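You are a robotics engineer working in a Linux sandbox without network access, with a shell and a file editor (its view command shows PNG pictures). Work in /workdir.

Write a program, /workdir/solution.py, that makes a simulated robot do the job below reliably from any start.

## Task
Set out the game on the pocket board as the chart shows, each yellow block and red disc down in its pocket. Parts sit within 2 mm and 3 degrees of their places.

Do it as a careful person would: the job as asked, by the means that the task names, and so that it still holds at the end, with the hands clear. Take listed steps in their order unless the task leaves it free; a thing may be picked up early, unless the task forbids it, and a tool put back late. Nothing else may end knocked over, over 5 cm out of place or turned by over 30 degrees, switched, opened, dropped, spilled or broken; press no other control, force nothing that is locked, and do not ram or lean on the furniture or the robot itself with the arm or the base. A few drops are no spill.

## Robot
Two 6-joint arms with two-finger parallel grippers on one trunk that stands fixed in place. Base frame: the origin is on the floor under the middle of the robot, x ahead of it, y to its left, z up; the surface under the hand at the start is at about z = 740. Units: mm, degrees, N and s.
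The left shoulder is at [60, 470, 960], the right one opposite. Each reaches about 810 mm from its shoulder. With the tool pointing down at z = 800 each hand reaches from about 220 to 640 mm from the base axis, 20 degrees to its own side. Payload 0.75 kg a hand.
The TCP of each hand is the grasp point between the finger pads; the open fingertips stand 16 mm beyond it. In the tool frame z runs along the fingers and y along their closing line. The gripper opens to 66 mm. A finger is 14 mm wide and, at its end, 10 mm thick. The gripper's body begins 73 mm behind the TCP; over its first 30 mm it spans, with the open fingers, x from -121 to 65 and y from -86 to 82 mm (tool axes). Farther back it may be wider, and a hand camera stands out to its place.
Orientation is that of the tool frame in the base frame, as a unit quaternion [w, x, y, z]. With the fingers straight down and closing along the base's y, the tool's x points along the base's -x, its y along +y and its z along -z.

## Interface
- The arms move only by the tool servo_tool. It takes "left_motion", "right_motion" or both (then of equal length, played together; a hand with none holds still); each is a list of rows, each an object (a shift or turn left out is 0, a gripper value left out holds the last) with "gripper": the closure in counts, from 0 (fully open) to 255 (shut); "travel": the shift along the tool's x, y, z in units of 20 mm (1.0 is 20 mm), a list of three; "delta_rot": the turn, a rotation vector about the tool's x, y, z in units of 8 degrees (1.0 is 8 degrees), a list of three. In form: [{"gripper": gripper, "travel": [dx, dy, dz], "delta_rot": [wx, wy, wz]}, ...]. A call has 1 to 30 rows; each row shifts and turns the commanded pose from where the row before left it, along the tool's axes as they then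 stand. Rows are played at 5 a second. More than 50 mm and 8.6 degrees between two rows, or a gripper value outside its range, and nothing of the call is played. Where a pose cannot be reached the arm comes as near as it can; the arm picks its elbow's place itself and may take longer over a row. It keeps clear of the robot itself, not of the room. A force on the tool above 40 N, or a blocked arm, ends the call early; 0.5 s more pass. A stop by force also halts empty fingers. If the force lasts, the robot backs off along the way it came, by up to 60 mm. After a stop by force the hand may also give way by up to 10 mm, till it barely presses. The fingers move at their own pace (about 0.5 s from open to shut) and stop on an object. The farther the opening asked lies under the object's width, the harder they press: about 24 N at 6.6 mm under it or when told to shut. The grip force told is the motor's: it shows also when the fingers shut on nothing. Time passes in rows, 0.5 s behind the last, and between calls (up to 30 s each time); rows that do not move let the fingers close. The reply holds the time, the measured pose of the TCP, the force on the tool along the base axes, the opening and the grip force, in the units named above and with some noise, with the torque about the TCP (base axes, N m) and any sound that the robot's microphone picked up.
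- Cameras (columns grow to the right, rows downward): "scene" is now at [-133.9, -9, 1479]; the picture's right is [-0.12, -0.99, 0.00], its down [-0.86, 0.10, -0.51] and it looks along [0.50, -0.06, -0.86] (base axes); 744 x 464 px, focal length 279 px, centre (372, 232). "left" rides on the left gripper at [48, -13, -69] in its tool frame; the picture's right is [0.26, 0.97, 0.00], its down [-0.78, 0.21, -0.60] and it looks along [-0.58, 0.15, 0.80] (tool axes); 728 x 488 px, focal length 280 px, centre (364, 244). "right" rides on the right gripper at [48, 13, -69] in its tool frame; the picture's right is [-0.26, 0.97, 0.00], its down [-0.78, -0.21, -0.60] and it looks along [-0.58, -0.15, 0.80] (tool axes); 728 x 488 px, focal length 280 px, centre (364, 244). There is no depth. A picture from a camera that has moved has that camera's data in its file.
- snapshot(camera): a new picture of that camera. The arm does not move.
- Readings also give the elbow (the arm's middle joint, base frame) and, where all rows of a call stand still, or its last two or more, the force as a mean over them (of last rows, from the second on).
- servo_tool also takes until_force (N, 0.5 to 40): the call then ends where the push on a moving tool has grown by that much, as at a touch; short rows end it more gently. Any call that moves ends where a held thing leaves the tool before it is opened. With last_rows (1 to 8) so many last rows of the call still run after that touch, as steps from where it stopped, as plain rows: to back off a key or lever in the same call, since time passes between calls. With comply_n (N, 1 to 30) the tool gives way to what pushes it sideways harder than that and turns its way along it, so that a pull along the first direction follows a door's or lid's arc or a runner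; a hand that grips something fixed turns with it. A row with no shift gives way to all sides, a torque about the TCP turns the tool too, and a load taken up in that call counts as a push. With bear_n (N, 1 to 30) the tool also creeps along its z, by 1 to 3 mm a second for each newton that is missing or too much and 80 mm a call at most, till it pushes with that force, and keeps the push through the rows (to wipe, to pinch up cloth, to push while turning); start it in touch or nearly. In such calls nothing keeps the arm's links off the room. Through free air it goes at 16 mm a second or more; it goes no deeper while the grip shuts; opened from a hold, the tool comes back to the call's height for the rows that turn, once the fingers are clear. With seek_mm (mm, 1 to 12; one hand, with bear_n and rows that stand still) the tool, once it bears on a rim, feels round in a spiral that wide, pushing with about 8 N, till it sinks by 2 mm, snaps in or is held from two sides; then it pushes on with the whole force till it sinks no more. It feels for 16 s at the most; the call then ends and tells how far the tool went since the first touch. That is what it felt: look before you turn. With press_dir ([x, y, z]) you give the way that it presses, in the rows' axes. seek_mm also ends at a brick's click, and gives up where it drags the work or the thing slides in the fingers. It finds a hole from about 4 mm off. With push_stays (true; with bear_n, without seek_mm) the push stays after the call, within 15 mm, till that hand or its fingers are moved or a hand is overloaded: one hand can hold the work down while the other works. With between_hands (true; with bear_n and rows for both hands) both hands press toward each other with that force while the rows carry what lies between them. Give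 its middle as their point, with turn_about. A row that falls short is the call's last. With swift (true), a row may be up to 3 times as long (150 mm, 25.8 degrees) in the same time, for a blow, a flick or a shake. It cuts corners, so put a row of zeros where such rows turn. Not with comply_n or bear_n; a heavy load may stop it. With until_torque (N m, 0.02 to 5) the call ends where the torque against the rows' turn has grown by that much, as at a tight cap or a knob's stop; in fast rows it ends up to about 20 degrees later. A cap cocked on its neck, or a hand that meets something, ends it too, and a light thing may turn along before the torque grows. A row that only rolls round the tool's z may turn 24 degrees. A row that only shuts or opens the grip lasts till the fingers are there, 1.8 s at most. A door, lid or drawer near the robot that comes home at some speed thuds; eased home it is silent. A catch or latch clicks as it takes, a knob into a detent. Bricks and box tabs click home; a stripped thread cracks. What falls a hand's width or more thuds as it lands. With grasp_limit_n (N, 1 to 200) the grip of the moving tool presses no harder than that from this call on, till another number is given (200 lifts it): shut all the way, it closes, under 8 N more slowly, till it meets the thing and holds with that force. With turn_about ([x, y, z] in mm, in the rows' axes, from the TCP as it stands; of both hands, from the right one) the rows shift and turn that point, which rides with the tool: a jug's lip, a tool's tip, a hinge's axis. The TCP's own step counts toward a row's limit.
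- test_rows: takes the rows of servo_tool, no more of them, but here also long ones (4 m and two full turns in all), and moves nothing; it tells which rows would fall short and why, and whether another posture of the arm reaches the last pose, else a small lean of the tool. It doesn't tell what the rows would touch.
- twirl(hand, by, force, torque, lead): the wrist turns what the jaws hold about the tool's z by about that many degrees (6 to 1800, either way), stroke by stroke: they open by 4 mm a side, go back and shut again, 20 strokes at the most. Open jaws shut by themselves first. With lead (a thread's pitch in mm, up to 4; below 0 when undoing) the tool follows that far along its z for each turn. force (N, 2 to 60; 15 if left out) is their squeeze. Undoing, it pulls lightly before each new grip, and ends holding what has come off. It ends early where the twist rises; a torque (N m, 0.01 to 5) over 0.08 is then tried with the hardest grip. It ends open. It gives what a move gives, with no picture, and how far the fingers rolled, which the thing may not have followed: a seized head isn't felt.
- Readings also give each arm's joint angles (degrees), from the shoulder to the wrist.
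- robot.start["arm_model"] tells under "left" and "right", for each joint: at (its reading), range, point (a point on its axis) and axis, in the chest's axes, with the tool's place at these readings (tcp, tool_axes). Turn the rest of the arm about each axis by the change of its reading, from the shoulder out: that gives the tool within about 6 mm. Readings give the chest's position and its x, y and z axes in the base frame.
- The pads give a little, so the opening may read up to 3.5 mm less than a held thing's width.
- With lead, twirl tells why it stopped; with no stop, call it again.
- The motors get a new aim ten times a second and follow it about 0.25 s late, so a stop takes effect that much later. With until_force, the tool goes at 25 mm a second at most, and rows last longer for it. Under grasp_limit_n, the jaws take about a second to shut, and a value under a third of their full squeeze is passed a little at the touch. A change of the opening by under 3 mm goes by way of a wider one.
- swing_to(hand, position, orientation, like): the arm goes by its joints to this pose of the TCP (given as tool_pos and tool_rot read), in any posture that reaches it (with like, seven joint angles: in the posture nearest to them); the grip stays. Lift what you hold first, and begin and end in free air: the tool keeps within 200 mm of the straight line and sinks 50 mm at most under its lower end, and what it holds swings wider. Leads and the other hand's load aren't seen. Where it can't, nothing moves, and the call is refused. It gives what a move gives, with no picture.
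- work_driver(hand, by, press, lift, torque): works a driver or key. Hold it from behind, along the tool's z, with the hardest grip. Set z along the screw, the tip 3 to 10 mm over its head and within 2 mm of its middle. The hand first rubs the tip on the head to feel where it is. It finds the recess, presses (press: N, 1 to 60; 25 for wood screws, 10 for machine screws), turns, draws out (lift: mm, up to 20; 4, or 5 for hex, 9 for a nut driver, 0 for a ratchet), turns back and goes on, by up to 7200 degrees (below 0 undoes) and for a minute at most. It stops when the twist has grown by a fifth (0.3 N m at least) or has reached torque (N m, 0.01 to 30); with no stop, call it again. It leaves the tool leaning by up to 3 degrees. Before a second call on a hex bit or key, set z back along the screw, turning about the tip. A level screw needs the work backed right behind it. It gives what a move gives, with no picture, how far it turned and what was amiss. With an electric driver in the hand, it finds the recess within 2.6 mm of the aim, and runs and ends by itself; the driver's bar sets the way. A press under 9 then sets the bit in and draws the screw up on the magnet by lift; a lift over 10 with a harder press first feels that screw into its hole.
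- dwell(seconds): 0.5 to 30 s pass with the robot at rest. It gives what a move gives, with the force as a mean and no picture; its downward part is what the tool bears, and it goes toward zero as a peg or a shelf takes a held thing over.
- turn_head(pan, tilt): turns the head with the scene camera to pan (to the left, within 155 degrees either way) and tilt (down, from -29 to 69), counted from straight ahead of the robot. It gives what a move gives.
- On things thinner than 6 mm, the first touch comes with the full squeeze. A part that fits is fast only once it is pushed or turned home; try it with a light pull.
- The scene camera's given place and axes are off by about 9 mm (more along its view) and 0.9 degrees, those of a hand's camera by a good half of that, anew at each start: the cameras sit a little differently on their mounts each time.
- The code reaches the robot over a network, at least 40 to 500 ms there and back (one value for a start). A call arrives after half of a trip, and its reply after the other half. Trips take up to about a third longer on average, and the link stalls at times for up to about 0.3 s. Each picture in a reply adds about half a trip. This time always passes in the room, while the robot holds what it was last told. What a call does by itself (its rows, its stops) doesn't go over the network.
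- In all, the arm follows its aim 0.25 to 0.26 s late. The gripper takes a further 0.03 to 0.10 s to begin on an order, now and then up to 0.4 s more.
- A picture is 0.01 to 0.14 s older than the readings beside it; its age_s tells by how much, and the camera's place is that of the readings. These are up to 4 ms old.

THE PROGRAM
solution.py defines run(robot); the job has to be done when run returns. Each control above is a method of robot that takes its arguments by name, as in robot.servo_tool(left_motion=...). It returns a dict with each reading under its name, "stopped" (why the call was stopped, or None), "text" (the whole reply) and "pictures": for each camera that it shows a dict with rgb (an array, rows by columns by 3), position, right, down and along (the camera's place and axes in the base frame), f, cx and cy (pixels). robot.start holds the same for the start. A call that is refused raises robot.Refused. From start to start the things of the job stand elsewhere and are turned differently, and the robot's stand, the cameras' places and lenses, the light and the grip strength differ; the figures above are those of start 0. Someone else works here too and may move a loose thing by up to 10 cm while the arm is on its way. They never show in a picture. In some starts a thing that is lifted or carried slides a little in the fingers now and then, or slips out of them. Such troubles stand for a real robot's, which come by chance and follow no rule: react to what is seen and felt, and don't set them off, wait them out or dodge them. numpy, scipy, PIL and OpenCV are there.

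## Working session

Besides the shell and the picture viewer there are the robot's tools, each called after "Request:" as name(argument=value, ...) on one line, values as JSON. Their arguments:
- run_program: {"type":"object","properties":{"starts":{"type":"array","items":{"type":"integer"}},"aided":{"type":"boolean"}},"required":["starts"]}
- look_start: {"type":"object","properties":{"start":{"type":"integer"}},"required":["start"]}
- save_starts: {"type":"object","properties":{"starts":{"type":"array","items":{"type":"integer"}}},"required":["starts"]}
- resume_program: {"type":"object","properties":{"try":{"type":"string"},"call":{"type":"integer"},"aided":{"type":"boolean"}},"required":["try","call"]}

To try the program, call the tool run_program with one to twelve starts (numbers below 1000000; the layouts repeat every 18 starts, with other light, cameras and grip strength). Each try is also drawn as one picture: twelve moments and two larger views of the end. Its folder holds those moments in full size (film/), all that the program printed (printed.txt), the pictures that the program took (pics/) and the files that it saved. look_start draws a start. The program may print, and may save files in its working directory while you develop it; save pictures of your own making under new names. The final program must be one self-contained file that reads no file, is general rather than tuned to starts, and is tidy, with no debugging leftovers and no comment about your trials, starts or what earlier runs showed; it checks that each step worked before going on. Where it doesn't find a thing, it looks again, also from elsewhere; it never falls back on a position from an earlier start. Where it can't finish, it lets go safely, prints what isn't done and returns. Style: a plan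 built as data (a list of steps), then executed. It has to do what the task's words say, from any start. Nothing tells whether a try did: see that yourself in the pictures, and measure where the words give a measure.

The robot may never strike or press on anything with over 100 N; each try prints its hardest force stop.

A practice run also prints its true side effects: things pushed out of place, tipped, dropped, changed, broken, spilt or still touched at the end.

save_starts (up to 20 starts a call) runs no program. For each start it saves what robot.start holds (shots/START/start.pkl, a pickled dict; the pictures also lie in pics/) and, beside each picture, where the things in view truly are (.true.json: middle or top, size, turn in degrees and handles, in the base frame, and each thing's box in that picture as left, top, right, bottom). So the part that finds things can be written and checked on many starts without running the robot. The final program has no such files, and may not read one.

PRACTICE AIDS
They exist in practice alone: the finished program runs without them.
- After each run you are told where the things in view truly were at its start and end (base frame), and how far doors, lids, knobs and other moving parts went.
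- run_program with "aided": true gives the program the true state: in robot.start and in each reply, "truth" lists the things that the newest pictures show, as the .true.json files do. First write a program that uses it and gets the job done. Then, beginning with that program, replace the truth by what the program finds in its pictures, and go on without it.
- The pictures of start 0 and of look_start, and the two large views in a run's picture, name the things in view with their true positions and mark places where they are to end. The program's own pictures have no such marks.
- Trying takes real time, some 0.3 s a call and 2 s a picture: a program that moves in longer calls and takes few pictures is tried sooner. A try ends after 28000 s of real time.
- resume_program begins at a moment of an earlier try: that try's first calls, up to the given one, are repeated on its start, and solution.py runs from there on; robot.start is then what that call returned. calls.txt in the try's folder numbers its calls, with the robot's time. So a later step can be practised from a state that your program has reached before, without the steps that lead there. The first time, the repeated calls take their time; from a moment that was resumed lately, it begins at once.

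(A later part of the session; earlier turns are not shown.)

```bash
cd /workdir; cat parts/d_view.py parts/e_calib.py
```

```text
# ---------------------------------------------------------------- pictures

NUDGES = np.array([to_pose(six) for six in 1e-4 * np.eye(7, 6)])


def bilinear(image, pixels, border=cv2.BORDER_REPLICATE):
    """The image's values at a two-dimensional array of pixels."""
    if not pixels.size:
        return np.zeros(pixels.shape[:-1])
    return cv2.remap(image, pixels.astype(np.float32), None, cv2.INTER_LINEAR, borderMode=border)


class View:
    """A picture, the pose of its camera and the fingers that stand in front of it."""

    def __init__(self, picture, pose, fingers=()):
        self.rgb = picture["rgb"].astype(np.float32)
        self.focal = picture["f"]
        self.centre = np.array([picture["cx"], picture["cy"]]) - 0.5
        self.pose = pose
        self.fingers = [(solid, inv(pose) @ place) for solid, place in fingers]
        self.grey = cv2.GaussianBlur(self.rgb.mean(2), (0, 0), 0.8)

    @property
    def eye(self):
        return self.pose[:3, 3]

    @cached_property
    def colours(self):
        """How red, yellow and blue each pixel is. Grey, which most of the picture is taken to be, gives zero."""
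        rgb = cv2.GaussianBlur(self.rgb, (0, 0), 0.7)
        sample = rgb[::4, ::4].reshape(-1, 3)
        sample = np.vstack([sample[(sample.min(1) > 45) & (sample.max(1) < 245)], np.ones(3, np.float32)])
        cast = np.median(sample / sample.mean(1, keepdims=True), 0) - 1
        r, g, b = np.moveaxis(rgb / (1 + cast * np.clip((255 - rgb.min(2, keepdims=True)) / 25, 0, 1)), -1, 0)
        return {"red": r - g - 2 * np.maximum(g - b - 0.25 * (r - b), 0),
                "yellow": np.minimum(r, g) - b - np.maximum(r - g - 0.3 * (r - b), 0),
                "blue": b - r}

    def purity(self, colour):
        """Like colours, but much the same in light and shade."""
        return np.maximum(self.colours[colour], 0) / (1.3 * self.grey + 60)

    def sample(self, image, points):
        return bilinear(image, self.project(points), cv2.BORDER_CONSTANT)

    def project(self, points):
        local = apply(inv(self.pose), points)
        return local[..., :2] / np.maximum(local[..., 2:], 1.0) * self.focal + self.centre

    def inside(self, pixels, border=0):
        return ((pixels >= border) & (pixels <= np.array(self.grey.shape[::-1]) - 1 - border)).all(-1)

    def ground(self, pixels, height):
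        """Where the rays through these pixels meet a level plane."""
        flat = (np.asarray(pixels, float) - self.centre) / self.focal
        rays = np.concatenate([flat, np.ones_like(flat[..., :1])], -1) @ self.pose[:3, :3].T
        return self.eye + rays * (height - self.eye[2]) / np.minimum(rays[..., 2:], -1e-3)

    def blockers(self, solids=()):
        return [(solid, self.pose @ place) for solid, place in self.fingers] + list(solids)

    def hidden(self, points, solids=(), grow=1.0):
        out = np.zeros(len(points), bool)
        for solid, place in self.blockers(solids):
            back = inv(place)
            out |= solid.cuts(apply(back, self.eye), apply(back, points), grow)
        return out

    def cover(self, solids):
        """Mask of the pixels that these solids cover."""
        mask = np.zeros(self.grey.shape, np.uint8)
        for solid, place in solids:
            pixels = np.clip(self.project(apply(place, solid.corners)), -2e4, 2e4)
            cv2.fillConvexPoly(mask, cv2.convexHull(np.round(pixels * 8).astype(np.int32)), 1, shift=3)
        return mask


@dataclass
class Fit:
    """A pose fitted to edges: how many edge points were looked for, how many agree, and how firmly they fix it.

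    For a piece, match tells how well it covers the patch of its colour: 1 if exactly.
    """
    pose: np.ndarray
    sought: int = 0
    agreeing: int = 0
    information: np.ndarray = field(default_factory=lambda: np.zeros((6, 6)))
    match: float = 0.0

    @property
    def share(self):
        return self.agreeing / max(self.sought, 1)

    @property
    def merit(self):
        return self.share + 3 * self.match - 2


def find_edges(view, image, edges, pose, radius, steepness):
    """Looks across each edge of a body, radius pixels far, for the place where the image falls off most steeply.

    Edges are points, tangents and the directions in which the image falls; a crease has none and may fall either way.
    Gives the points, the pixels found for them, their normals there, which are creases, and what each is worth.
    """
    points, tangents, falling = edges[:, view.inside(view.project(apply(pose, edges[0])), radius + 2)]
    pixels, ahead, aside = (view.project(apply(pose, points + 0.05 * d)) for d in (0, tangents, falling))
    normals, creases = (ahead - pixels)[:, ::-1] * [-1, 1], ~falling.any(1)
    lengths = norm(normals, axis=1) + 1e-12
    normals *= (np.where(((aside - pixels) * normals).sum(1) < 0, -1, 1) / lengths)[:, None]
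    steps = np.arange(-radius - 1, radius + 1.1, 0.5)
    profiles = bilinear(image, pixels + steps[:, None, None] * normals)
    falls = np.where(creases, abs(profiles[:-2] - profiles[2:]), profiles[:-2] - profiles[2:])
    peaks = (falls[1:-1] >= falls[:-2]) & (falls[1:-1] >= falls[2:]) & (falls[1:-1] > steepness)
    best = (peaks * falls[1:-1] * (1 - 0.5 * (steps[2:-2, None] / radius) ** 2)).argmax(0)
    before, peak, after = (falls[best + k, np.arange(len(best))] for k in range(3))
    offsets = steps[best + 2] + 0.25 * np.clip((before - after) / np.minimum(before - 2 * peak + after, -1e-6), -1, 1)
    return points, pixels + normals * offsets[:, None], normals, creases, peaks.any(0) * np.minimum(lengths / 0.15, 1)


def fit_edges(targets, start, deviations, radii, swell, pivot=np.eye(4), guess=None):
    """Fits a body's pose, from the guess on, to targets(pose): a list of (view, image, edges, least steepness).

    The pose is held near start by the deviations, which count about the pivot. swell is the shift of all
    outlines in pixels that the camera's blur is expected to cause, with its deviation.
    """
    fit, bias = Fit(start if guess is None else guess), swell[0]
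    prior = np.diag(1 / np.r_[deviations, swell[1]] ** 2)
    for radius in radii:
        found = [(view, *find_edges(view, image, edges, fit.pose, radius, steepness))
                 for view, image, edges, steepness in targets(fit.pose)]
        creases, worth = (np.concatenate([entry[k] for entry in found]) for k in (-2, -1))
        scale = max(0.35, radius / 5)
        for _ in range(4):
            nudged = fit.pose @ pivot @ NUDGES @ inv(pivot)
            misses = bias * ~creases + np.hstack([((view.project(apply(nudged, points)) - pixels) * normals).sum(-1)
                                                  for view, points, pixels, normals, _, _ in found])
            slopes = np.c_[(misses[:6] - misses[6]).T / 1e-4, ~creases]
            weights = worth / (1 + (misses[6] / scale) ** 2) / (2 * scale) ** 2
            information = slopes.T @ (slopes * weights[:, None])
            away = np.r_[to_six(inv(start @ pivot) @ fit.pose @ pivot), bias - swell[0]]
            step = -np.linalg.solve(information + prior, slopes.T @ (weights * misses[6]) + prior @ away)
            fit.pose, bias = fit.pose @ pivot @ to_pose(step) @ inv(pivot), bias + step[6]
        fit = Fit(fit.pose, len(worth), int(((worth > 0) & (abs(misses[6]) < 1)).sum()), information[:6, :6])
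    return fit


# ---------------------------------------------------------------- the board

def checker_edges():
    """Points on the edges between dark and light cells, and between dark cells and the frame."""
    samples = []
    for (i, j), (di, dj) in product(CELLS, ((1, 0), (-1, 0), (0, 1), (0, -1))):
        if (i + j) % 2 == 0:
            out, along = np.array([di, dj, 0.0]), np.array([-dj, di, 0.0])
            middle = np.array([i * PITCH, j * PITCH, BOARD_TOP]) + out * PITCH / 2
            samples += [(middle + along * s, along, -out) for s in np.linspace(-28, 28, 29)]
    return np.swapaxes(np.array(samples), 0, 1)


CHECKER_EDGES = checker_edges()


def search_board(view, span, degrees, solids=()):
    """Matches the checker pattern within span of where it is expected. Gives the correlation and the pose."""
    def correlate(image, template):
        return cv2.matchTemplate(image, template, cv2.TM_CCORR)

    free = 1 - cv2.dilate(view.cover(view.blockers(solids)), np.ones((15, 15), np.uint8)).astype(np.float32)
    parity = np.round(np.arange(-92, 93, 2.0) / PITCH) % 2
    pattern = np.where(parity[:, None] == parity, -1, 1).astype(np.float32)
    axis = np.arange(-92 - span, 93 + span, 2.0)
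    plane = np.stack(np.broadcast_arrays(axis[:, None], axis, BOARD_TOP), -1)
    best = (-1.0, np.eye(4))
    for yaw in np.radians(np.arange(-degrees, degrees + 1, 2)):
        turned = apply(turn(2, yaw), plane)
        known = (view.sample(free, turned) > 0.99).astype(np.float32)
        grey = (view.sample(view.grey, turned) - 128) * known
        count = correlate(known, pattern ** 2) + 1
        total, marks = correlate(grey, pattern ** 2), correlate(known, pattern)
        variance = np.maximum(correlate(grey ** 2, pattern ** 2) - total ** 2 / count, 100 * count)
        score = (correlate(grey, pattern) - total * marks / count) / np.sqrt(variance * np.maximum(count - marks ** 2 / count, 1))
        score *= np.clip(count / pattern.size, 0, 1) ** 0.25
        i, j = np.unravel_index(score.argmax(), score.shape)
        if score[i, j] > best[0]:
            best = (score[i, j], turn(2, yaw) @ shift(2 * i - span, 2 * j - span))
    return best


def fit_board(view, start, deviations, radii, solids=()):
    def targets(pose):
        return [(view, view.grey, CHECKER_EDGES[:, ~view.hidden(apply(pose, CHECKER_EDGES[0]), solids, 1.5)], 8.0)]

    return fit_edges(targets, start, deviations, radii, (0.35, 0.3))

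# ---------------------------------------------------------------- hand-eye calibration

def hand_pose(heading, lean, sideways=0.0):
    """Fingers down, the camera on the side away from the heading, and the tips leaning toward the heading."""
    return turn(2, heading) @ turn(0, sideways) @ turn(1, np.pi - lean)


VIEW_TURNS = hand_pose(*np.radians(list(product(range(0, 360, 15), range(-30, 46, 15), (0, -15, 15)))).T)


class Hand(Arm):
    """An arm that learns from pictures of the board where its fingers and its camera truly are."""

    def __init__(self, robot, side):
        super().__init__(robot, side)
        self.given_mount = inv(self.chain.forward(self.q)) @ camera_pose(robot.start["pictures"][side])
        self.mount = self.given_mount
        self.sightings = []
        self.load, self.grip, self.grip_width = None, np.eye(4), 0.0
        self.parked = False

    @property
    def shoulder(self):
        return apply(self.base, self.chain.shoulder)

    def carried(self):
        return self.tool() @ self.grip

    def holds(self):
        return -4.5 < self.opening - self.grip_width < 2.5

    def check_load(self):
        if not self.holds():
            raise Trouble(f"a {self.load.kind.name} has slipped from the fingers")

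    def reach_down(self, grasp):
        """Lowers the open fingers round a piece, slowly and in stages, so that a touch ends it early."""
        for height, step in ((34, 8), (16, 5), (0, 4)):
            self.move(shift(z=height) @ grasp, step, free=False)
            miss = self.tool()[:3, 3] - grasp[:3, 3] - [0, 0, height]
            note("reach", height, miss, self.force)  # DEV
            if miss[2] > 5 and self.force[2] > 8 or norm(miss[:2]) > 6:
                raise Trouble("the fingers did not get down round a piece")
        if miss[2] > 1.2:
            self.nudge([0, 0, -miss[2]])
            note("reach", self.tool()[:3, 3] - grasp[:3, 3], self.force)  # DEV

    def look(self):
        picture = self.robot.snapshot(camera=self.side)["pictures"][self.side]
        keep("view", side=self.side, pose=self.tool() @ self.mount, tool=self.tool(), opening=self.opening, grip=self.grip, f=picture["f"])  # DEV
        return View(picture, self.tool() @ self.mount, fingers_at(self.tool(), self.opening))

    def look_near_board(self, solids):
        """Takes a picture and corrects the arm's model for the present posture by what shows of the board."""
        view = self.look()
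        fit = fit_board(view, np.eye(4), spread(1.5, 0.4), (5, 3, 2, 2), solids)
        note("board", fit.sought, fit.agreeing, to_six(fit.pose) / spread(1, 1))  # DEV
        if fit.agreeing > 50 and fit.share > 0.5:
            view.pose, self.local = inv(fit.pose) @ view.pose, inv(fit.pose) @ self.local
        return view

    def sight_board(self):
        """Looks for the board and, if it shows well, refits the arm's model. Gives the view, or None."""
        view = self.look()
        score, pose = search_board(view, 60, 10)
        fit = fit_board(view, pose, spread(20, 6), (14, 8, 4, 2, 2))
        note("sight", self.side, "%.2f" % score, fit.sought, fit.agreeing, to_six(fit.pose) / spread(1, 1))  # DEV
        if score < 0.4 or fit.agreeing < 200 or fit.share < 0.6:
            return None
        view.pose = inv(fit.pose) @ view.pose
        covariance = inv(fit.information) + np.diag(spread(0.2, 0.06) ** 2)
        self.sightings.append((self.q, view.pose, np.linalg.cholesky(inv(covariance)).T))
        self.refit()
        return view

    def refit(self):
        """Least squares for the arm's stand, its joints' zeros and the camera's mount."""
        joints, cameras, weights = map(np.array, zip(*self.sightings))
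        stand = self.base @ shift(*self.chain.shoulder)
        if len(joints) == 1:
            self.first_stand = stand
        deviations = np.r_[spread(30, 1.5), np.radians([1, 1.5, 1.5, 3, 3, 3]), spread(6, 0.4)]

        def model(x):
            x = x * deviations
            base = self.first_stand @ to_pose(x[:6]) @ shift(*-self.chain.shoulder)
            return base, x[6:12], shift(*x[12:15]) @ self.given_mount @ to_pose(np.r_[0, 0, 0, x[15:]])

        def misses(x):
            base, offsets, mount = model(x)
            boards = to_six(base @ self.chain.forward(joints + offsets) @ mount @ inv(cameras))
            return np.r_[(weights @ boards[..., None]).ravel(), x]

        result = least_squares(misses, np.zeros(18), loss="soft_l1", f_scale=2.0)
        self.base, self.offsets, self.mount = model(result.x)

    def aimed_at(self, point, distance):
        """Tool poses within reach from which the camera sees the point clear of the fingers."""
        poses = VIEW_TURNS.copy()
        poses[:, :3, 3] = point - poses[:, :3, :3] @ apply(self.mount, distance * np.array([0, -0.37, 0.93]))
        return poses[self.margin(poses) > 6]

    def most_varied(self, poses, count):
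        """Those poses whose joint angles differ most from one another and from the sightings so far."""
        joints = self.joints(poses)
        scaled = joints * [1, 1, 1, 1, 1, 0.3]
        gaps = np.min([norm(scaled - q * [1, 1, 1, 1, 1, 0.3], axis=1) for q, _, _ in self.sightings], 0)
        chosen = []
        for _ in range(count):
            chosen.append(gaps.argmax())
            gaps = np.minimum(gaps, norm(scaled - scaled[chosen[-1]], axis=1))
        return poses[sorted(chosen, key=lambda k: joints[k, 5])]
```

```bash
cd /workdir; cat parts/f_pieces.py parts/g_table.py
```

```text
# ---------------------------------------------------------------- pieces in pictures

def spot_patches(view, kind, explained=()):
    """Places where a patch of the kind's colour and size shows beside the explained solids, as (strength, point)."""
    step, scale = 3.0, 15.0
    plane = np.stack(np.meshgrid(np.arange(-330, 460, step), np.arange(-540, 540, step), kind.height / 2,
                                 indexing="ij"), -1)[:, :, 0]
    open_to_view = 1 - cv2.dilate(view.cover(explained), np.ones((7, 7), np.uint8))
    shown = view.sample(np.minimum(view.purity(kind.colour), 0.25) * 4 * open_to_view, plane)
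    smooth = cv2.GaussianBlur(shown, (0, 0), scale / step)
    xx, xy, yy = (cv2.Sobel(smooth, -1, *order, scale=-(scale / step) ** 2 / 4) for order in ((2, 0), (1, 1), (0, 2)))
    bump = (xx + yy) / 2 - np.hypot((xx - yy) / 2, xy)
    peaks = (bump == maximum_filter(bump, 21)) & (bump > 0.05)
    return sorted(zip(bump[peaks], plane[peaks]), key=lambda patch: -patch[0])


class Sight:
    """What one view shows of a kind of piece. Other pieces may stand in the way, and glare may wash a face white."""

    def __init__(self, view, kind, others):
        self.view, self.kind, self.others = view, kind, others
        self.colour = view.colours[kind.colour]
        share = self.colour / cv2.dilate(np.maximum(self.colour, 1), np.ones((13, 13), np.uint8))
        self.shown = np.clip(np.minimum(view.purity(kind.colour) * 14 - 0.8, 6 * (share - kind.halo)), -0.8, 1)
        bright = np.clip((view.grey - 170) / 55, 0, 1)
        self.glare = cv2.GaussianBlur(bright * (self.shown < 0.7), (0, 0), 1.5)
        alike = view.cover(view.blockers((solid, place) for solid, place in others if solid in kind.parts + kind.studs))
        doubt = np.where(view.cover(view.blockers(others)), 0.15, 1 - 0.9 * bright)
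        self.evidence = (self.shown * np.where(self.shown > 0, 1 - cv2.dilate(alike, np.ones((3, 3), np.uint8)), doubt)
                         ).astype(np.float32)

    def edges(self, pose):
        """The piece's outline where it shows its colour, its outline in glare, and the creases round its top faces."""
        view, kind = self.view, self.kind
        eye, found = apply(inv(pose), view.eye), []
        for part in kind.parts + kind.studs[1:]:
            rays = part.points - eye
            facing = [(rays * faces).sum(1) < 0 for faces in (part.first, part.second)]
            outline = facing[0] != facing[1]
            wanted = outline | (facing[0] & facing[1] & (part.second[:, 2] > 0.5) & (part in kind.parts))
            points, outline, outward = part.points[wanted], outline[wanted], (part.first + part.second)[wanted]
            near, clear = points + 0.3 * outward * [1, 1, 0], np.ones(len(points), bool)
            for other in kind.parts + kind.studs:
                if other is not part:
                    clear &= ~np.where(outline, other.cuts(eye, near, 0.1, beyond=True), other.cuts(eye, near, 0.1))
            found.append(np.array([points, part.tangents[wanted], outward * outline[:, None]])[:, clear])
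        edges = np.concatenate(found, 1)
        edges = edges[:, ~view.hidden(apply(pose, edges[0]), [*self.others, (BOARD_CORE, np.eye(4))])]
        outline, washed = edges[2].any(1), view.sample(self.glare, apply(pose, edges[0] - 1.5 * edges[2])[None])[0] > 0.4
        return edges[:, outline & ~washed], edges[:, outline & washed], edges[:, ~outline]

    def rough_targets(self, pose):
        return [(self.view, self.shown, self.edges(pose)[0], 0.08)]

    def fine_targets(self, pose):
        coloured, washed, creases = self.edges(pose)
        return [(self.view, self.colour, np.hstack([coloured, creases]), 2.5), (self.view, self.view.grey, washed, 4.0)]

    def pixel(self, pose):
        """How many mm a pixel spans at the piece."""
        return norm(Piece(self.kind, pose).middle - self.view.eye) / self.view.focal

    def covered(self, pose, shifts):
        """How much evidence the piece covers for each of a grid of small shifts."""
        piece = Piece(self.kind, pose)
        mask = self.view.cover(piece.solids())
        x, y, w, h = cv2.boundingRect(mask)
        moves = np.clip(self.view.project(piece.middle + shifts) - self.view.project(piece.middle), -150, 150)
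        pad = int(abs(moves).max()) + 1
        if not w:
            return np.zeros(shifts.shape[:2])
        window = np.pad(self.evidence, pad)[y:y + h + 2 * pad, x:x + w + 2 * pad]
        return bilinear(cv2.matchTemplate(window, mask[y:y + h, x:x + w].astype(np.float32), cv2.TM_CCORR), moves + pad)

    def tally(self, pose):
        """The evidence against the piece's lying so, and that for it."""
        mask = self.view.cover(Piece(self.kind, pose).solids())
        inner, near, far = (cv2.dilate(mask, np.ones((size, size), np.uint8)) > 0
                            for size in (1, 5, 5 + int(8 / self.pixel(pose))))
        inside, around = self.evidence[inner], self.evidence[far & ~near]
        return (np.maximum(-inside, 0).sum() + np.maximum(around, 0).sum(),
                np.maximum(inside, 0).sum() + 0.1 * inside.size + 1)


class Finder:
    """Fits a piece to one view, or to several at once."""

    def __init__(self, views, kind, others):
        self.kind, self.sights = kind, [Sight(view, kind, others) for view in views]

    def slide(self, pose, span):
        """Slides the piece level, by span at most, till it covers the most evidence. Gives that sum and the pose."""
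        steps = np.linspace(-span, span, 41)
        shifts = np.stack(np.broadcast_arrays(steps[:, None], steps, 0), -1)
        sums = sum(sight.covered(pose, shifts) for sight in self.sights)
        return sums.max(), shift(*shifts.reshape(-1, 3)[sums.argmax()]) @ pose

    def settle(self, start, pivot, deviations, guess=None):
        """Fits the piece, first to the patches of its colour and then to the finer edges, and rates the fit."""
        radii = np.round(np.array([5, 4, 3, 2, 1.2]) / self.sights[0].pixel(start)).clip(2)
        rough = fit_edges(lambda pose: [target for sight in self.sights for target in sight.rough_targets(pose)],
                          start, deviations, radii, (0.5, 0.2), pivot, guess)
        fit = fit_edges(lambda pose: [target for sight in self.sights for target in sight.fine_targets(pose)],
                        start, deviations, (2, 1.5, 1.5), self.kind.swell, pivot, rough.pose)
        flaws, support = np.sum([sight.tally(fit.pose) for sight in self.sights], 0)
        fit.match = 1 - flaws / support
        return fit

    def confirm(self, pose):
        """Gives the refined pose of a piece that still lies as it was measured, else None."""
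        middle = shift(z=self.kind.height / 2)
        fit = self.settle(pose, middle, spread(0.5, 0.3))
        note("confirm", fit.sought, "%.2f %.2f" % (fit.share, fit.match), to_six(inv(pose) @ fit.pose) / spread(1, 1))  # DEV
        return fit.pose if fit.match > 0.6 and norm(((fit.pose - pose) @ middle)[:3, 3]) < 4 else None

    def held(self, tool, grip):
        """Fits the piece between the fingers, where it may have slid and swivelled."""
        pivot = inv(grip) @ shift(3, 0, 10)
        starts = tool @ grip @ pivot @ turn(1, np.radians([0, -9, 9, -20, 20, -33, 33])) @ inv(pivot)
        fits = [self.settle(start, pivot, spread((4, 1, 3), (0.7, 5, 0.7)), self.slide(start, 10)[1]) for start in starts]
        firm = self.settle(starts[0], pivot, spread((1.5, 0.7, 1), (0.4, 0.7, 0.5)))
        best = max(fits, key=lambda fit: fit.merit)
        return best if best.merit > firm.merit + 0.1 else firm

    def starts(self, near, stance):
        """Rough poses in this stance for the piece near a point: those where it can rest flat, and all."""
        kind, upright = self.kind, tilt_of(stance) == 0
        yaws = np.radians(range(0, 180 if upright else 360, 180 if upright and kind is DISC else 12))
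        for span in (30, 8):
            place = shift(*near[:2])
            place[2, 3] = kind.mouth - 2 if over_board(place) else 0
            matches = [self.slide(place @ turn(2, yaw) @ stance, span) for yaw in yaws]
            poses = [pose for _, pose in sorted(matches, key=lambda match: -match[0])]
            near = Piece(kind, poses[0]).middle
        rough = poses[:1] + [pose for pose in poses if abs(np.trace(inv(poses[0]) @ pose) - 2) < 1][:1]
        if not over_board(place):
            return rough, rough
        seat = seat_pose(kind, np.round(near[:2] / PITCH))
        seats = [seat @ turn(2, yaw) for yaw in (0, np.pi / 2)[:len(yaws)] if upright]
        perches = [pose @ shift(z=3) @ turn(axis, side * np.radians(8)) for pose in seats for axis in (0, 1) for side in (-1, 1)]
        return seats, perches + rough

    def locate(self, near):
        """Fits the piece that lies near this point. Gives None if there is none.

        A piece is taken to rest flat and upright, unless it fits clearly better in another stance or leaning.
        """
        free_yaw = 8 if self.kind is BLOCK else 0.01
        flat, leaning = (spread((4, 4, 0.8), (0.7, 0.7, free_yaw)), 0.0), (spread(8, (10, 10, free_yaw)), 0.08)
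        best, merit = None, 0.9
        for stance in self.kind.stances:
            pivot = shift(z=self.kind.height / 2) @ inv(stance) @ shift(*stance[:3, 3])
            resting, every = self.starts(near, stance)
            for start, (deviations, handicap) in [*product(resting, [flat]), *product(every, [leaning])]:
                fit, handicap = self.settle(start, pivot, deviations), handicap + 0.1 * (tilt_of(stance) > 0)
                if fit.agreeing > 30 and fit.merit - handicap > merit and Piece(self.kind, fit.pose).supported:
                    best, merit = fit, fit.merit - handicap
            if merit > 1.45:
                break
        note("locate", self.kind.colour, *([near, "none"] if best is None else [Piece(self.kind, best.pose).middle - [0, 0, self.kind.height / 2], "tilt %.1f yaw %.1f n %d sought %d share %.2f match %.2f handicap %.2f" % (np.degrees(tilt_of(best.pose)), np.degrees(yaw_of(best.pose)), len(self.sights), best.sought, best.share, best.match, best.merit - merit)]))  # DEV
        return best


# ---------------------------------------------------------------- the chart

CHART_HEIGHT = 92.0
CHART_SHAPE = Solid([(x, y, z) for y in (-205, 115) for x, z in ((-115, 0), (-115, 8), (120, 0), (120, 108))])


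def quarter_turned(cells, turns):
    return np.round(np.asarray(cells) @ turn(2, turns * np.pi / 2)[:2, :2].T, 6)


def stripe_turns(view, frame):
    """Quarter turns from the near side of a 3 by 3 grid to the side that bears the blue stripe."""
    near_side = np.stack(np.meshgrid(np.linspace(-1.8, -1.5, 7), np.linspace(-0.8, 0.8, 9)), -1)
    return int(np.argmax([view.sample(view.colours["blue"], quarter_turned(near_side, turns) @ frame[:2] + frame[2])
                          .max(1).mean() for turns in range(4)]))


def read_chart(view):
    """Finds the grid of nine red and yellow marks. Gives the kind for each cell and the chart's pose, or None."""
    kinds, pixels = [], np.zeros((0, 2))
    for kind in KINDS:
        _, _, stats, middles = cv2.connectedComponentsWithStats((view.purity(kind.colour) > 0.2).astype(np.uint8))
        marks = middles[1:][stats[1:, cv2.CC_STAT_AREA] > 25]
        kinds, pixels = kinds + [kind] * len(marks), np.vstack([pixels, marks])
    points, grid = view.ground(pixels, CHART_HEIGHT / 2), np.c_[CELLS, np.ones(9)]
    for middle in points if len(points) >= 9 else ():
        nine = np.argsort(norm(points - middle, axis=1))[:9]
        rows = nine[np.argsort(points[nine, 0])].reshape(3, 3)
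        order = np.take_along_axis(rows, np.argsort(points[rows, 1]), 1).ravel()
        frame = np.linalg.lstsq(grid, points[order], rcond=None)[0]
        if abs(grid @ frame - points[order]).max() < 0.15 * norm(frame[1]) and not over_board(shift(*middle)):
            turns = stripe_turns(view, np.array([[PITCH, 0, 0], [0, PITCH, 0], [0, 0, BOARD_TOP]])) - stripe_turns(view, frame)
            cells = quarter_turned(CELLS, turns).astype(int).tolist()
            pose = shift(*points[order[4], :2]) @ turn(2, np.arctan2(-frame[1, 0], frame[1, 1]))
            return {tuple(cell): kinds[k] for cell, k in zip(cells, order)}, pose
    return None


# ---------------------------------------------------------------- holds and room

# Styles of holding an upright piece: lean and skew in degrees, and how many mm short of its axis the pads stay.
PLAIN_STYLES = [(lean, 0, 0) for lean in (-20, -10, 0, 10, 20, 28, 35, 41, 47, 52)]
FAR_STYLES = [(52, side * skew, short) for side in (-1, 1) for skew, short in ((8, 3), (14, 3), (14, 8))]
STYLES = {DISC: PLAIN_STYLES, BLOCK: PLAIN_STYLES + FAR_STYLES}
PAD = np.array(list(product(np.linspace(-3, 11, 8), [0], np.linspace(-10, 16, 27))))
PAD_MIDDLE = shift(4, 0, 10)
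ALL_LEANS = np.radians(range(-180, 180, 6))
LANDING_TURNS = hand_pose(*np.radians(list(product(range(0, 360, 30), range(-40, 53, 4)))).T)
TRAVEL_HEIGHT = 88.0
PICK_PLAY, RELEASE_PLAY = 16.0, 9.0


def headings_of(kind):
    return turn(2, np.linspace(0, 2 * np.pi, len(kind.widths), endpoint=False))


def upright_holds(kind):
    """Tool poses in a piece's frame by heading and style, and how awkward each is."""
    holds = []
    for lean, skew, short in STYLES[kind]:
        leaning = hand_pose(0, np.radians(lean))
        pad = apply(leaning, PAD)
        lowest = pad[:, 2].min()
        tips = max(kind.tips, min(lean / 2 - 1, kind.height - 13))
        touching = pad[pad[:, 2] < lowest + min(kind.height - tips, 16)]
        holds.append(turn(2, np.radians(skew)) @ shift(-touching[:, 0].mean() - short, 0, tips - lowest) @ leaning)
    return headings_of(kind)[:, None] @ np.array(holds), abs(np.array(STYLES[kind]))[:, 1:].sum(1) / 4


def toppled_holds(kind):
    """Like upright_holds, but from all round. The fingers cannot get at a block's narrow part past its foot."""
    holds = headings_of(kind)[:, None] @ shift(z=0.66 * kind.height) @ hand_pose(0, ALL_LEANS) @ inv(PAD_MIDDLE)
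    narrow = np.array(kind.widths)[:, None] < max(kind.widths)
    return holds, np.where(narrow & (abs(ALL_LEANS) > np.pi / 2), np.inf, 0)


UPRIGHT_HOLDS = {kind: upright_holds(kind) for kind in KINDS}
TOPPLED_HOLDS = {kind: toppled_holds(kind) for kind in KINDS}
RIGHTING_HOLDS = TOPPLED_HOLDS[BLOCK][0][:, np.isin(np.degrees(ALL_LEANS).round(), (-60, -54, 66, 72))].reshape(-1, 4, 4)


def grip_after_closing(piece, tool):
    """The piece's pose in the tool's frame once the pads have centred it and turned it square to themselves."""
    grip = inv(tool) @ piece.pose
    middle = shift(z=piece.kind.height / 2)
    closing = grip[1, :3] * [1, 1, 0]
    if piece.kind is BLOCK:
        closing[abs(closing).argmin()] = 0
    closing /= norm(closing)
    grip = grip @ middle @ to_pose(np.r_[0, 0, 0, np.cross(closing, grip[1, :3])])
    grip[1, 3] = 0
    return grip @ inv(middle)


def lifted(tools, height=TRAVEL_HEIGHT):
    out = tools.copy()
    out[..., 2, 3] = np.maximum(out[..., 2, 3], height)
    return out


def hover_of(tools):
    """Poses from which the camera sees what the fingers are about to take."""
    return lifted(tools @ shift(z=-60))


def openings_for(piece):
    """How far the fingers open, for each heading, to go down round a piece."""
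    return np.minimum(np.array(piece.kind.widths) + (RELEASE_PLAY if over_board(piece.pose) else PICK_PLAY), FULL_OPENING)


def clearance(points, obstacles):
    """The least distance, up to 40 mm, from each set of points to the obstacles."""
    gaps = np.full(points.shape[:-1], 40.0)
    for solid, place in obstacles:
        local = apply(inv(place), points)
        near = ((local > solid.corners.min(0) - 40) & (local < solid.corners.max(0) + 40)).all(-1)
        gaps[near] = np.minimum(gaps[near], solid.distance(local[near]))
    return gaps.min(-1)


@dataclass
class Table:
    """What is known of the things on the table, and the tool poses at which something has gone wrong."""
    wanted: dict = field(default_factory=dict)
    fixtures: list = field(default_factory=list)
    pieces: list = field(default_factory=list)
    failures: list = field(default_factory=list)

    def obstacles(self, but=None, board=True):
        hulls = [solid for piece in self.pieces if piece is not but for solid in piece.hull()]
        return self.fixtures + hulls + [(BOARD_SHAPE, np.eye(4))] * board

    def outlines(self, but=None):
        return [solid for piece in self.pieces if piece.promise == 1 and piece is not but for solid in piece.solids()]

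    def is_placed(self, piece):
        return any(kind is piece.kind and piece.sits_in(cell) for cell, kind in self.wanted.items())

    def is_astray(self, piece):
        return over_board(piece.pose) and not self.is_placed(piece)

    def loose_pieces(self):
        return [piece for piece in self.pieces if piece.known and not self.is_placed(piece)]

    def open_cells(self):
        return [cell for cell, kind in self.wanted.items()
                if not any(piece.known and piece.kind is kind and piece.sits_in(cell) for piece in self.pieces)]

    def lacking(self, kind):
        """How many pieces of this kind are still to be found."""
        return list(self.wanted.values()).count(kind) - sum(piece.known and piece.kind is kind for piece in self.pieces)

    def report(self):
        if not self.wanted:
            return "Not done: the board and the chart were not found, so no piece is set out."
        gaps = [f"{self.wanted[i, j].name} in the {ROWS[i]} row, {COLUMNS[j]}" for i, j in self.open_cells()]
        return "Not done: " + "; ".join(gaps) + "." if gaps else "The game is set out."

    def room(self, tools, opening, but=None):
        """Clearance of a gripper that moves above the things."""
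        return clearance(np.concatenate(gripper_points(tools, opening), -2), self.obstacles(but))

    def rate(self, hand, tools, openings, piece, place):
        """Costs of the tool poses that hold the piece at this place; infinite where there is no reach or no room."""
        margin = np.min([hand.margin(poses) for poses in (tools, lifted(tools), hover_of(tools))], 0)
        usable, costs = (margin > 1) & (abs(tools[..., 2, 1]) < 0.25), np.full(margin.shape, np.inf)
        tools, floor = tools[usable], BOARD_TOP if over_board(place) else 0
        fingers, body = gripper_points(tools, np.broadcast_to(openings, margin.shape)[usable])
        obstacles = self.obstacles(piece, board=not floor)
        gaps = np.min([clearance(fingers, obstacles), clearance(body, obstacles) - 3, body[..., 2].min(-1) - floor], 0)
        fits = (gaps > 1.5) & (fingers[..., 2].min(-1) > floor)
        leans = np.degrees(np.arcsin(tools[:, 2, 0]))
        failures = sum(norm(tools - failed, axis=1) @ [1, 1, 1, 0.01] < 0.8 for failed in self.failures)
        costs[usable] = (((leans + 8) / 15) ** 2 + np.maximum(40 / margin[usable] - 2.5, 0) + 10 * failures
                         + np.where(fits, (np.maximum(11 - gaps, 0) / 2.5) ** 2, np.inf))
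        return costs

    def grasps(self, hand, piece, place=None):
        """Tool poses by heading and style, and their costs, for taking the piece or for putting it at a place."""
        kind = piece.kind
        there = piece if place is None else Piece(kind, place)
        holds, strain = TOPPLED_HOLDS[kind] if there.toppled else UPRIGHT_HOLDS[kind]
        frame = there.pose
        if not there.toppled:
            height = there.middle[2] - kind.height / 2
            if over_board(frame):
                height, strain = max(height, BOARD_TOP + 2 - kind.tips), 20 * strain
            frame = shift(*there.middle[:2], height) @ turn(2, yaw_of(frame))
        openings = openings_for(piece) if place is None else np.array(kind.widths) + RELEASE_PLAY
        return frame @ holds, strain + self.rate(hand, frame @ holds, openings[:, None], piece, there.pose)

    def style_costs(self, hand, piece, place=None):
        if place is not None and any(other.gap_to(place[:3, 3]) < 52 for other in self.pieces if other is not piece):
            return np.full(len(STYLES[piece.kind]), np.inf)
        return self.grasps(hand, piece, place)[1].min(0)

    def free_spots(self, piece, distance):
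        """Clear places on the table beside the board, those of least distance(point) first."""
        points = np.array(list(product(range(-125, 241, 25), range(-225, 276, 25), [1.0])))
        points = points[clearance(points[:, None], self.obstacles(piece)) >= 40]
        return [shift(*point[:2]) for point in sorted(points, key=distance)
                if all(other.gap_to(point) > 75 for other in self.pieces if other is not piece)]

    def landing(self, hand, piece, grip, width):
        """The best pose, with its cost, in which to set a held piece down beside the board.

        If the hand cannot lean far enough to stand it up, it is laid so that a fresh hold can do that.
        """
        kind, best = piece.kind, (np.inf, None)
        poses = LANDING_TURNS @ grip
        poses[:, :3, 3] = -poses[:, :3, 2] * kind.height / 2
        poses[:, 2, 3] -= apply(poses, np.vstack([solid.corners for solid in kind.hull]))[..., 2].min(1)
        tilts = np.degrees(tilt_of(poses))
        lying = abs(tilts - np.degrees(tilt_of(BLOCK.stances[2 if width > 20 else 1]))) < 3
        stance = np.select([tilts < 25, lying, tilts > 175], [(tilts / 7) ** 2, 50, 150], np.inf)
        poses, lying, stance = poses[stance < np.inf], lying[stance < np.inf], stance[stance < np.inf]
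        for spot in self.free_spots(piece, lambda point: abs(norm((point - hand.shoulder)[:2]) - 470))[:48:3]:
            costs = stance + self.rate(hand, spot @ poses @ inv(grip), width + RELEASE_PLAY, piece, spot)
            again = lying & (costs < best[0])
            next_holds = (spot @ poses[again])[:, None] @ RIGHTING_HOLDS
            costs[again] += self.rate(hand, next_holds, width + PICK_PLAY, piece, spot).min(1)
            if len(costs) and costs.min() < best[0]:
                best = (costs.min(), spot @ poses[costs.argmin()])
        return best

    def holds_toward(self, hand, piece, place):
        """Like grasps, with the cost of going on to the place; or, with no place, of setting the piece aside."""
        tools, costs = self.grasps(hand, piece)
        if place is not None:
            return tools, costs + self.style_costs(hand, piece, place)
        onward = np.full(costs.shape, np.inf)
        for hold in zip(*np.unravel_index(np.argsort(costs, axis=None)[:32], costs.shape)):
            if costs[hold] < np.inf:
                grip = grip_after_closing(piece, tools[hold])
                onward[hold] = self.landing(hand, piece, grip, piece.kind.widths[hold[0]])[0]
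        return tools, costs + onward


# ---------------------------------------------------------------- the plan

RELAY_COST = 25.0


def plan_relay(table, hands, piece, target):
    """Two carries by way of a free spot, for a piece that no hand can take straight to its target."""
    picks = [table.style_costs(hand, piece) for hand in hands]
    places = [table.style_costs(hand, piece, target) for hand in hands]
    spots = table.free_spots(piece, lambda point: max(norm(point - hand.shoulder) for hand in hands))[:24:2]
    best, carries = np.inf, []
    for spot, yaw in product(spots, np.radians([0, 45] if piece.kind is BLOCK else [0])):
        spot = spot @ turn(2, yaw)
        there = [table.style_costs(hand, piece, spot) for hand in hands]
        first, second = np.add(picks, there).min(1), np.add(there, places).min(1)
        if first.min() + second.min() < best:
            best = first.min() + second.min()
            carries = [(hands[first.argmin()], spot), (hands[second.argmin()], target)]
    return best, carries


def plan_next(table, hands):
    """The next piece to be placed and its carries as (hand, place): discs before blocks, far cells before near."""
    loose = [piece for piece in table.loose_pieces() if not piece.toppled]
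    cells = sorted(table.open_cells(), key=lambda cell: (KINDS.index(table.wanted[cell]), -cell[0]))
    targets = [seat_pose(table.wanted[cell], cell) for cell in cells]
    picks = [[table.style_costs(hand, piece) for hand in hands] for piece in loose]
    costs = np.full((len(cells), len(loose), len(hands)), np.inf)
    ranks = np.full(costs.shape[:2], 1e6)
    for (i, cell), (j, piece) in product(enumerate(cells), enumerate(loose)):
        if piece.kind is table.wanted[cell]:
            costs[i, j] = np.add(picks[j], [table.style_costs(hand, piece, targets[i]) for hand in hands]).min(1)
            relayed = RELAY_COST + min(np.min(picks[j]), 100)
            ranks[i, j] = min(costs[i, j].min(), relayed) + piece.gap_to(targets[i][:3, 3]) / 200
    for i, j in zip(*linear_sum_assignment(ranks)):
        best, carries = costs[i, j].min(), [(hands[costs[i, j].argmin()], targets[i])]
        if best > RELAY_COST and loose[j].kind is table.wanted[cells[i]]:
            relay, two = plan_relay(table, hands, loose[j], targets[i])
            best, carries = (relay, two) if relay + RELAY_COST / 2 < best else (best, carries)
        if best < np.inf:
            note("next", loose[j].kind.colour, loose[j].pose[:2, 3], cells[i], "%.1f" % best, [(hand.side, place[:2, 3]) for hand, place in carries])  # DEV
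            return loose[j], carries
    return None, []


def plan_carries(table, hands):
    """The steps that fill the open cells, worked out on a copy of the table."""
    originals = {replace(piece): piece for piece in table.pieces}
    trial, steps = replace(table, pieces=list(originals)), []
    while True:
        piece, carries = plan_next(trial, hands)
        if piece is None:
            return steps
        for hand, place in carries:
            steps += [("pick", hand, originals[piece], place),
                      ("insert" if over_board(place) else "set_down", hand, place),
                      ("check", hand, originals[piece])]
            piece.pose = place


def plan_setting_aside(table, hands, pieces):
    """The steps that take the first of these pieces that can be got at to a free spot, upright if possible."""
    for piece in pieces:
        costs = [table.holds_toward(hand, piece, None)[1].min() for hand in hands]
        note("aside", piece.kind.colour, piece.middle, costs)  # DEV
        if min(costs) < np.inf:
            hand = hands[np.argmin(costs)]
            return [("pick", hand, piece, None), ("set_aside", hand), ("check", hand, piece)]
    return []


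def plan_work(table, hands):
    """Toppled pieces are stood up first. If nothing can be placed, pieces are moved to where they are handier."""
    loose = sorted(table.loose_pieces(), key=lambda piece: not over_board(piece.pose))
    return (plan_setting_aside(table, hands, [piece for piece in loose if piece.toppled])
            or plan_carries(table, hands)
            or plan_setting_aside(table, hands, loose if table.open_cells() else []))
```

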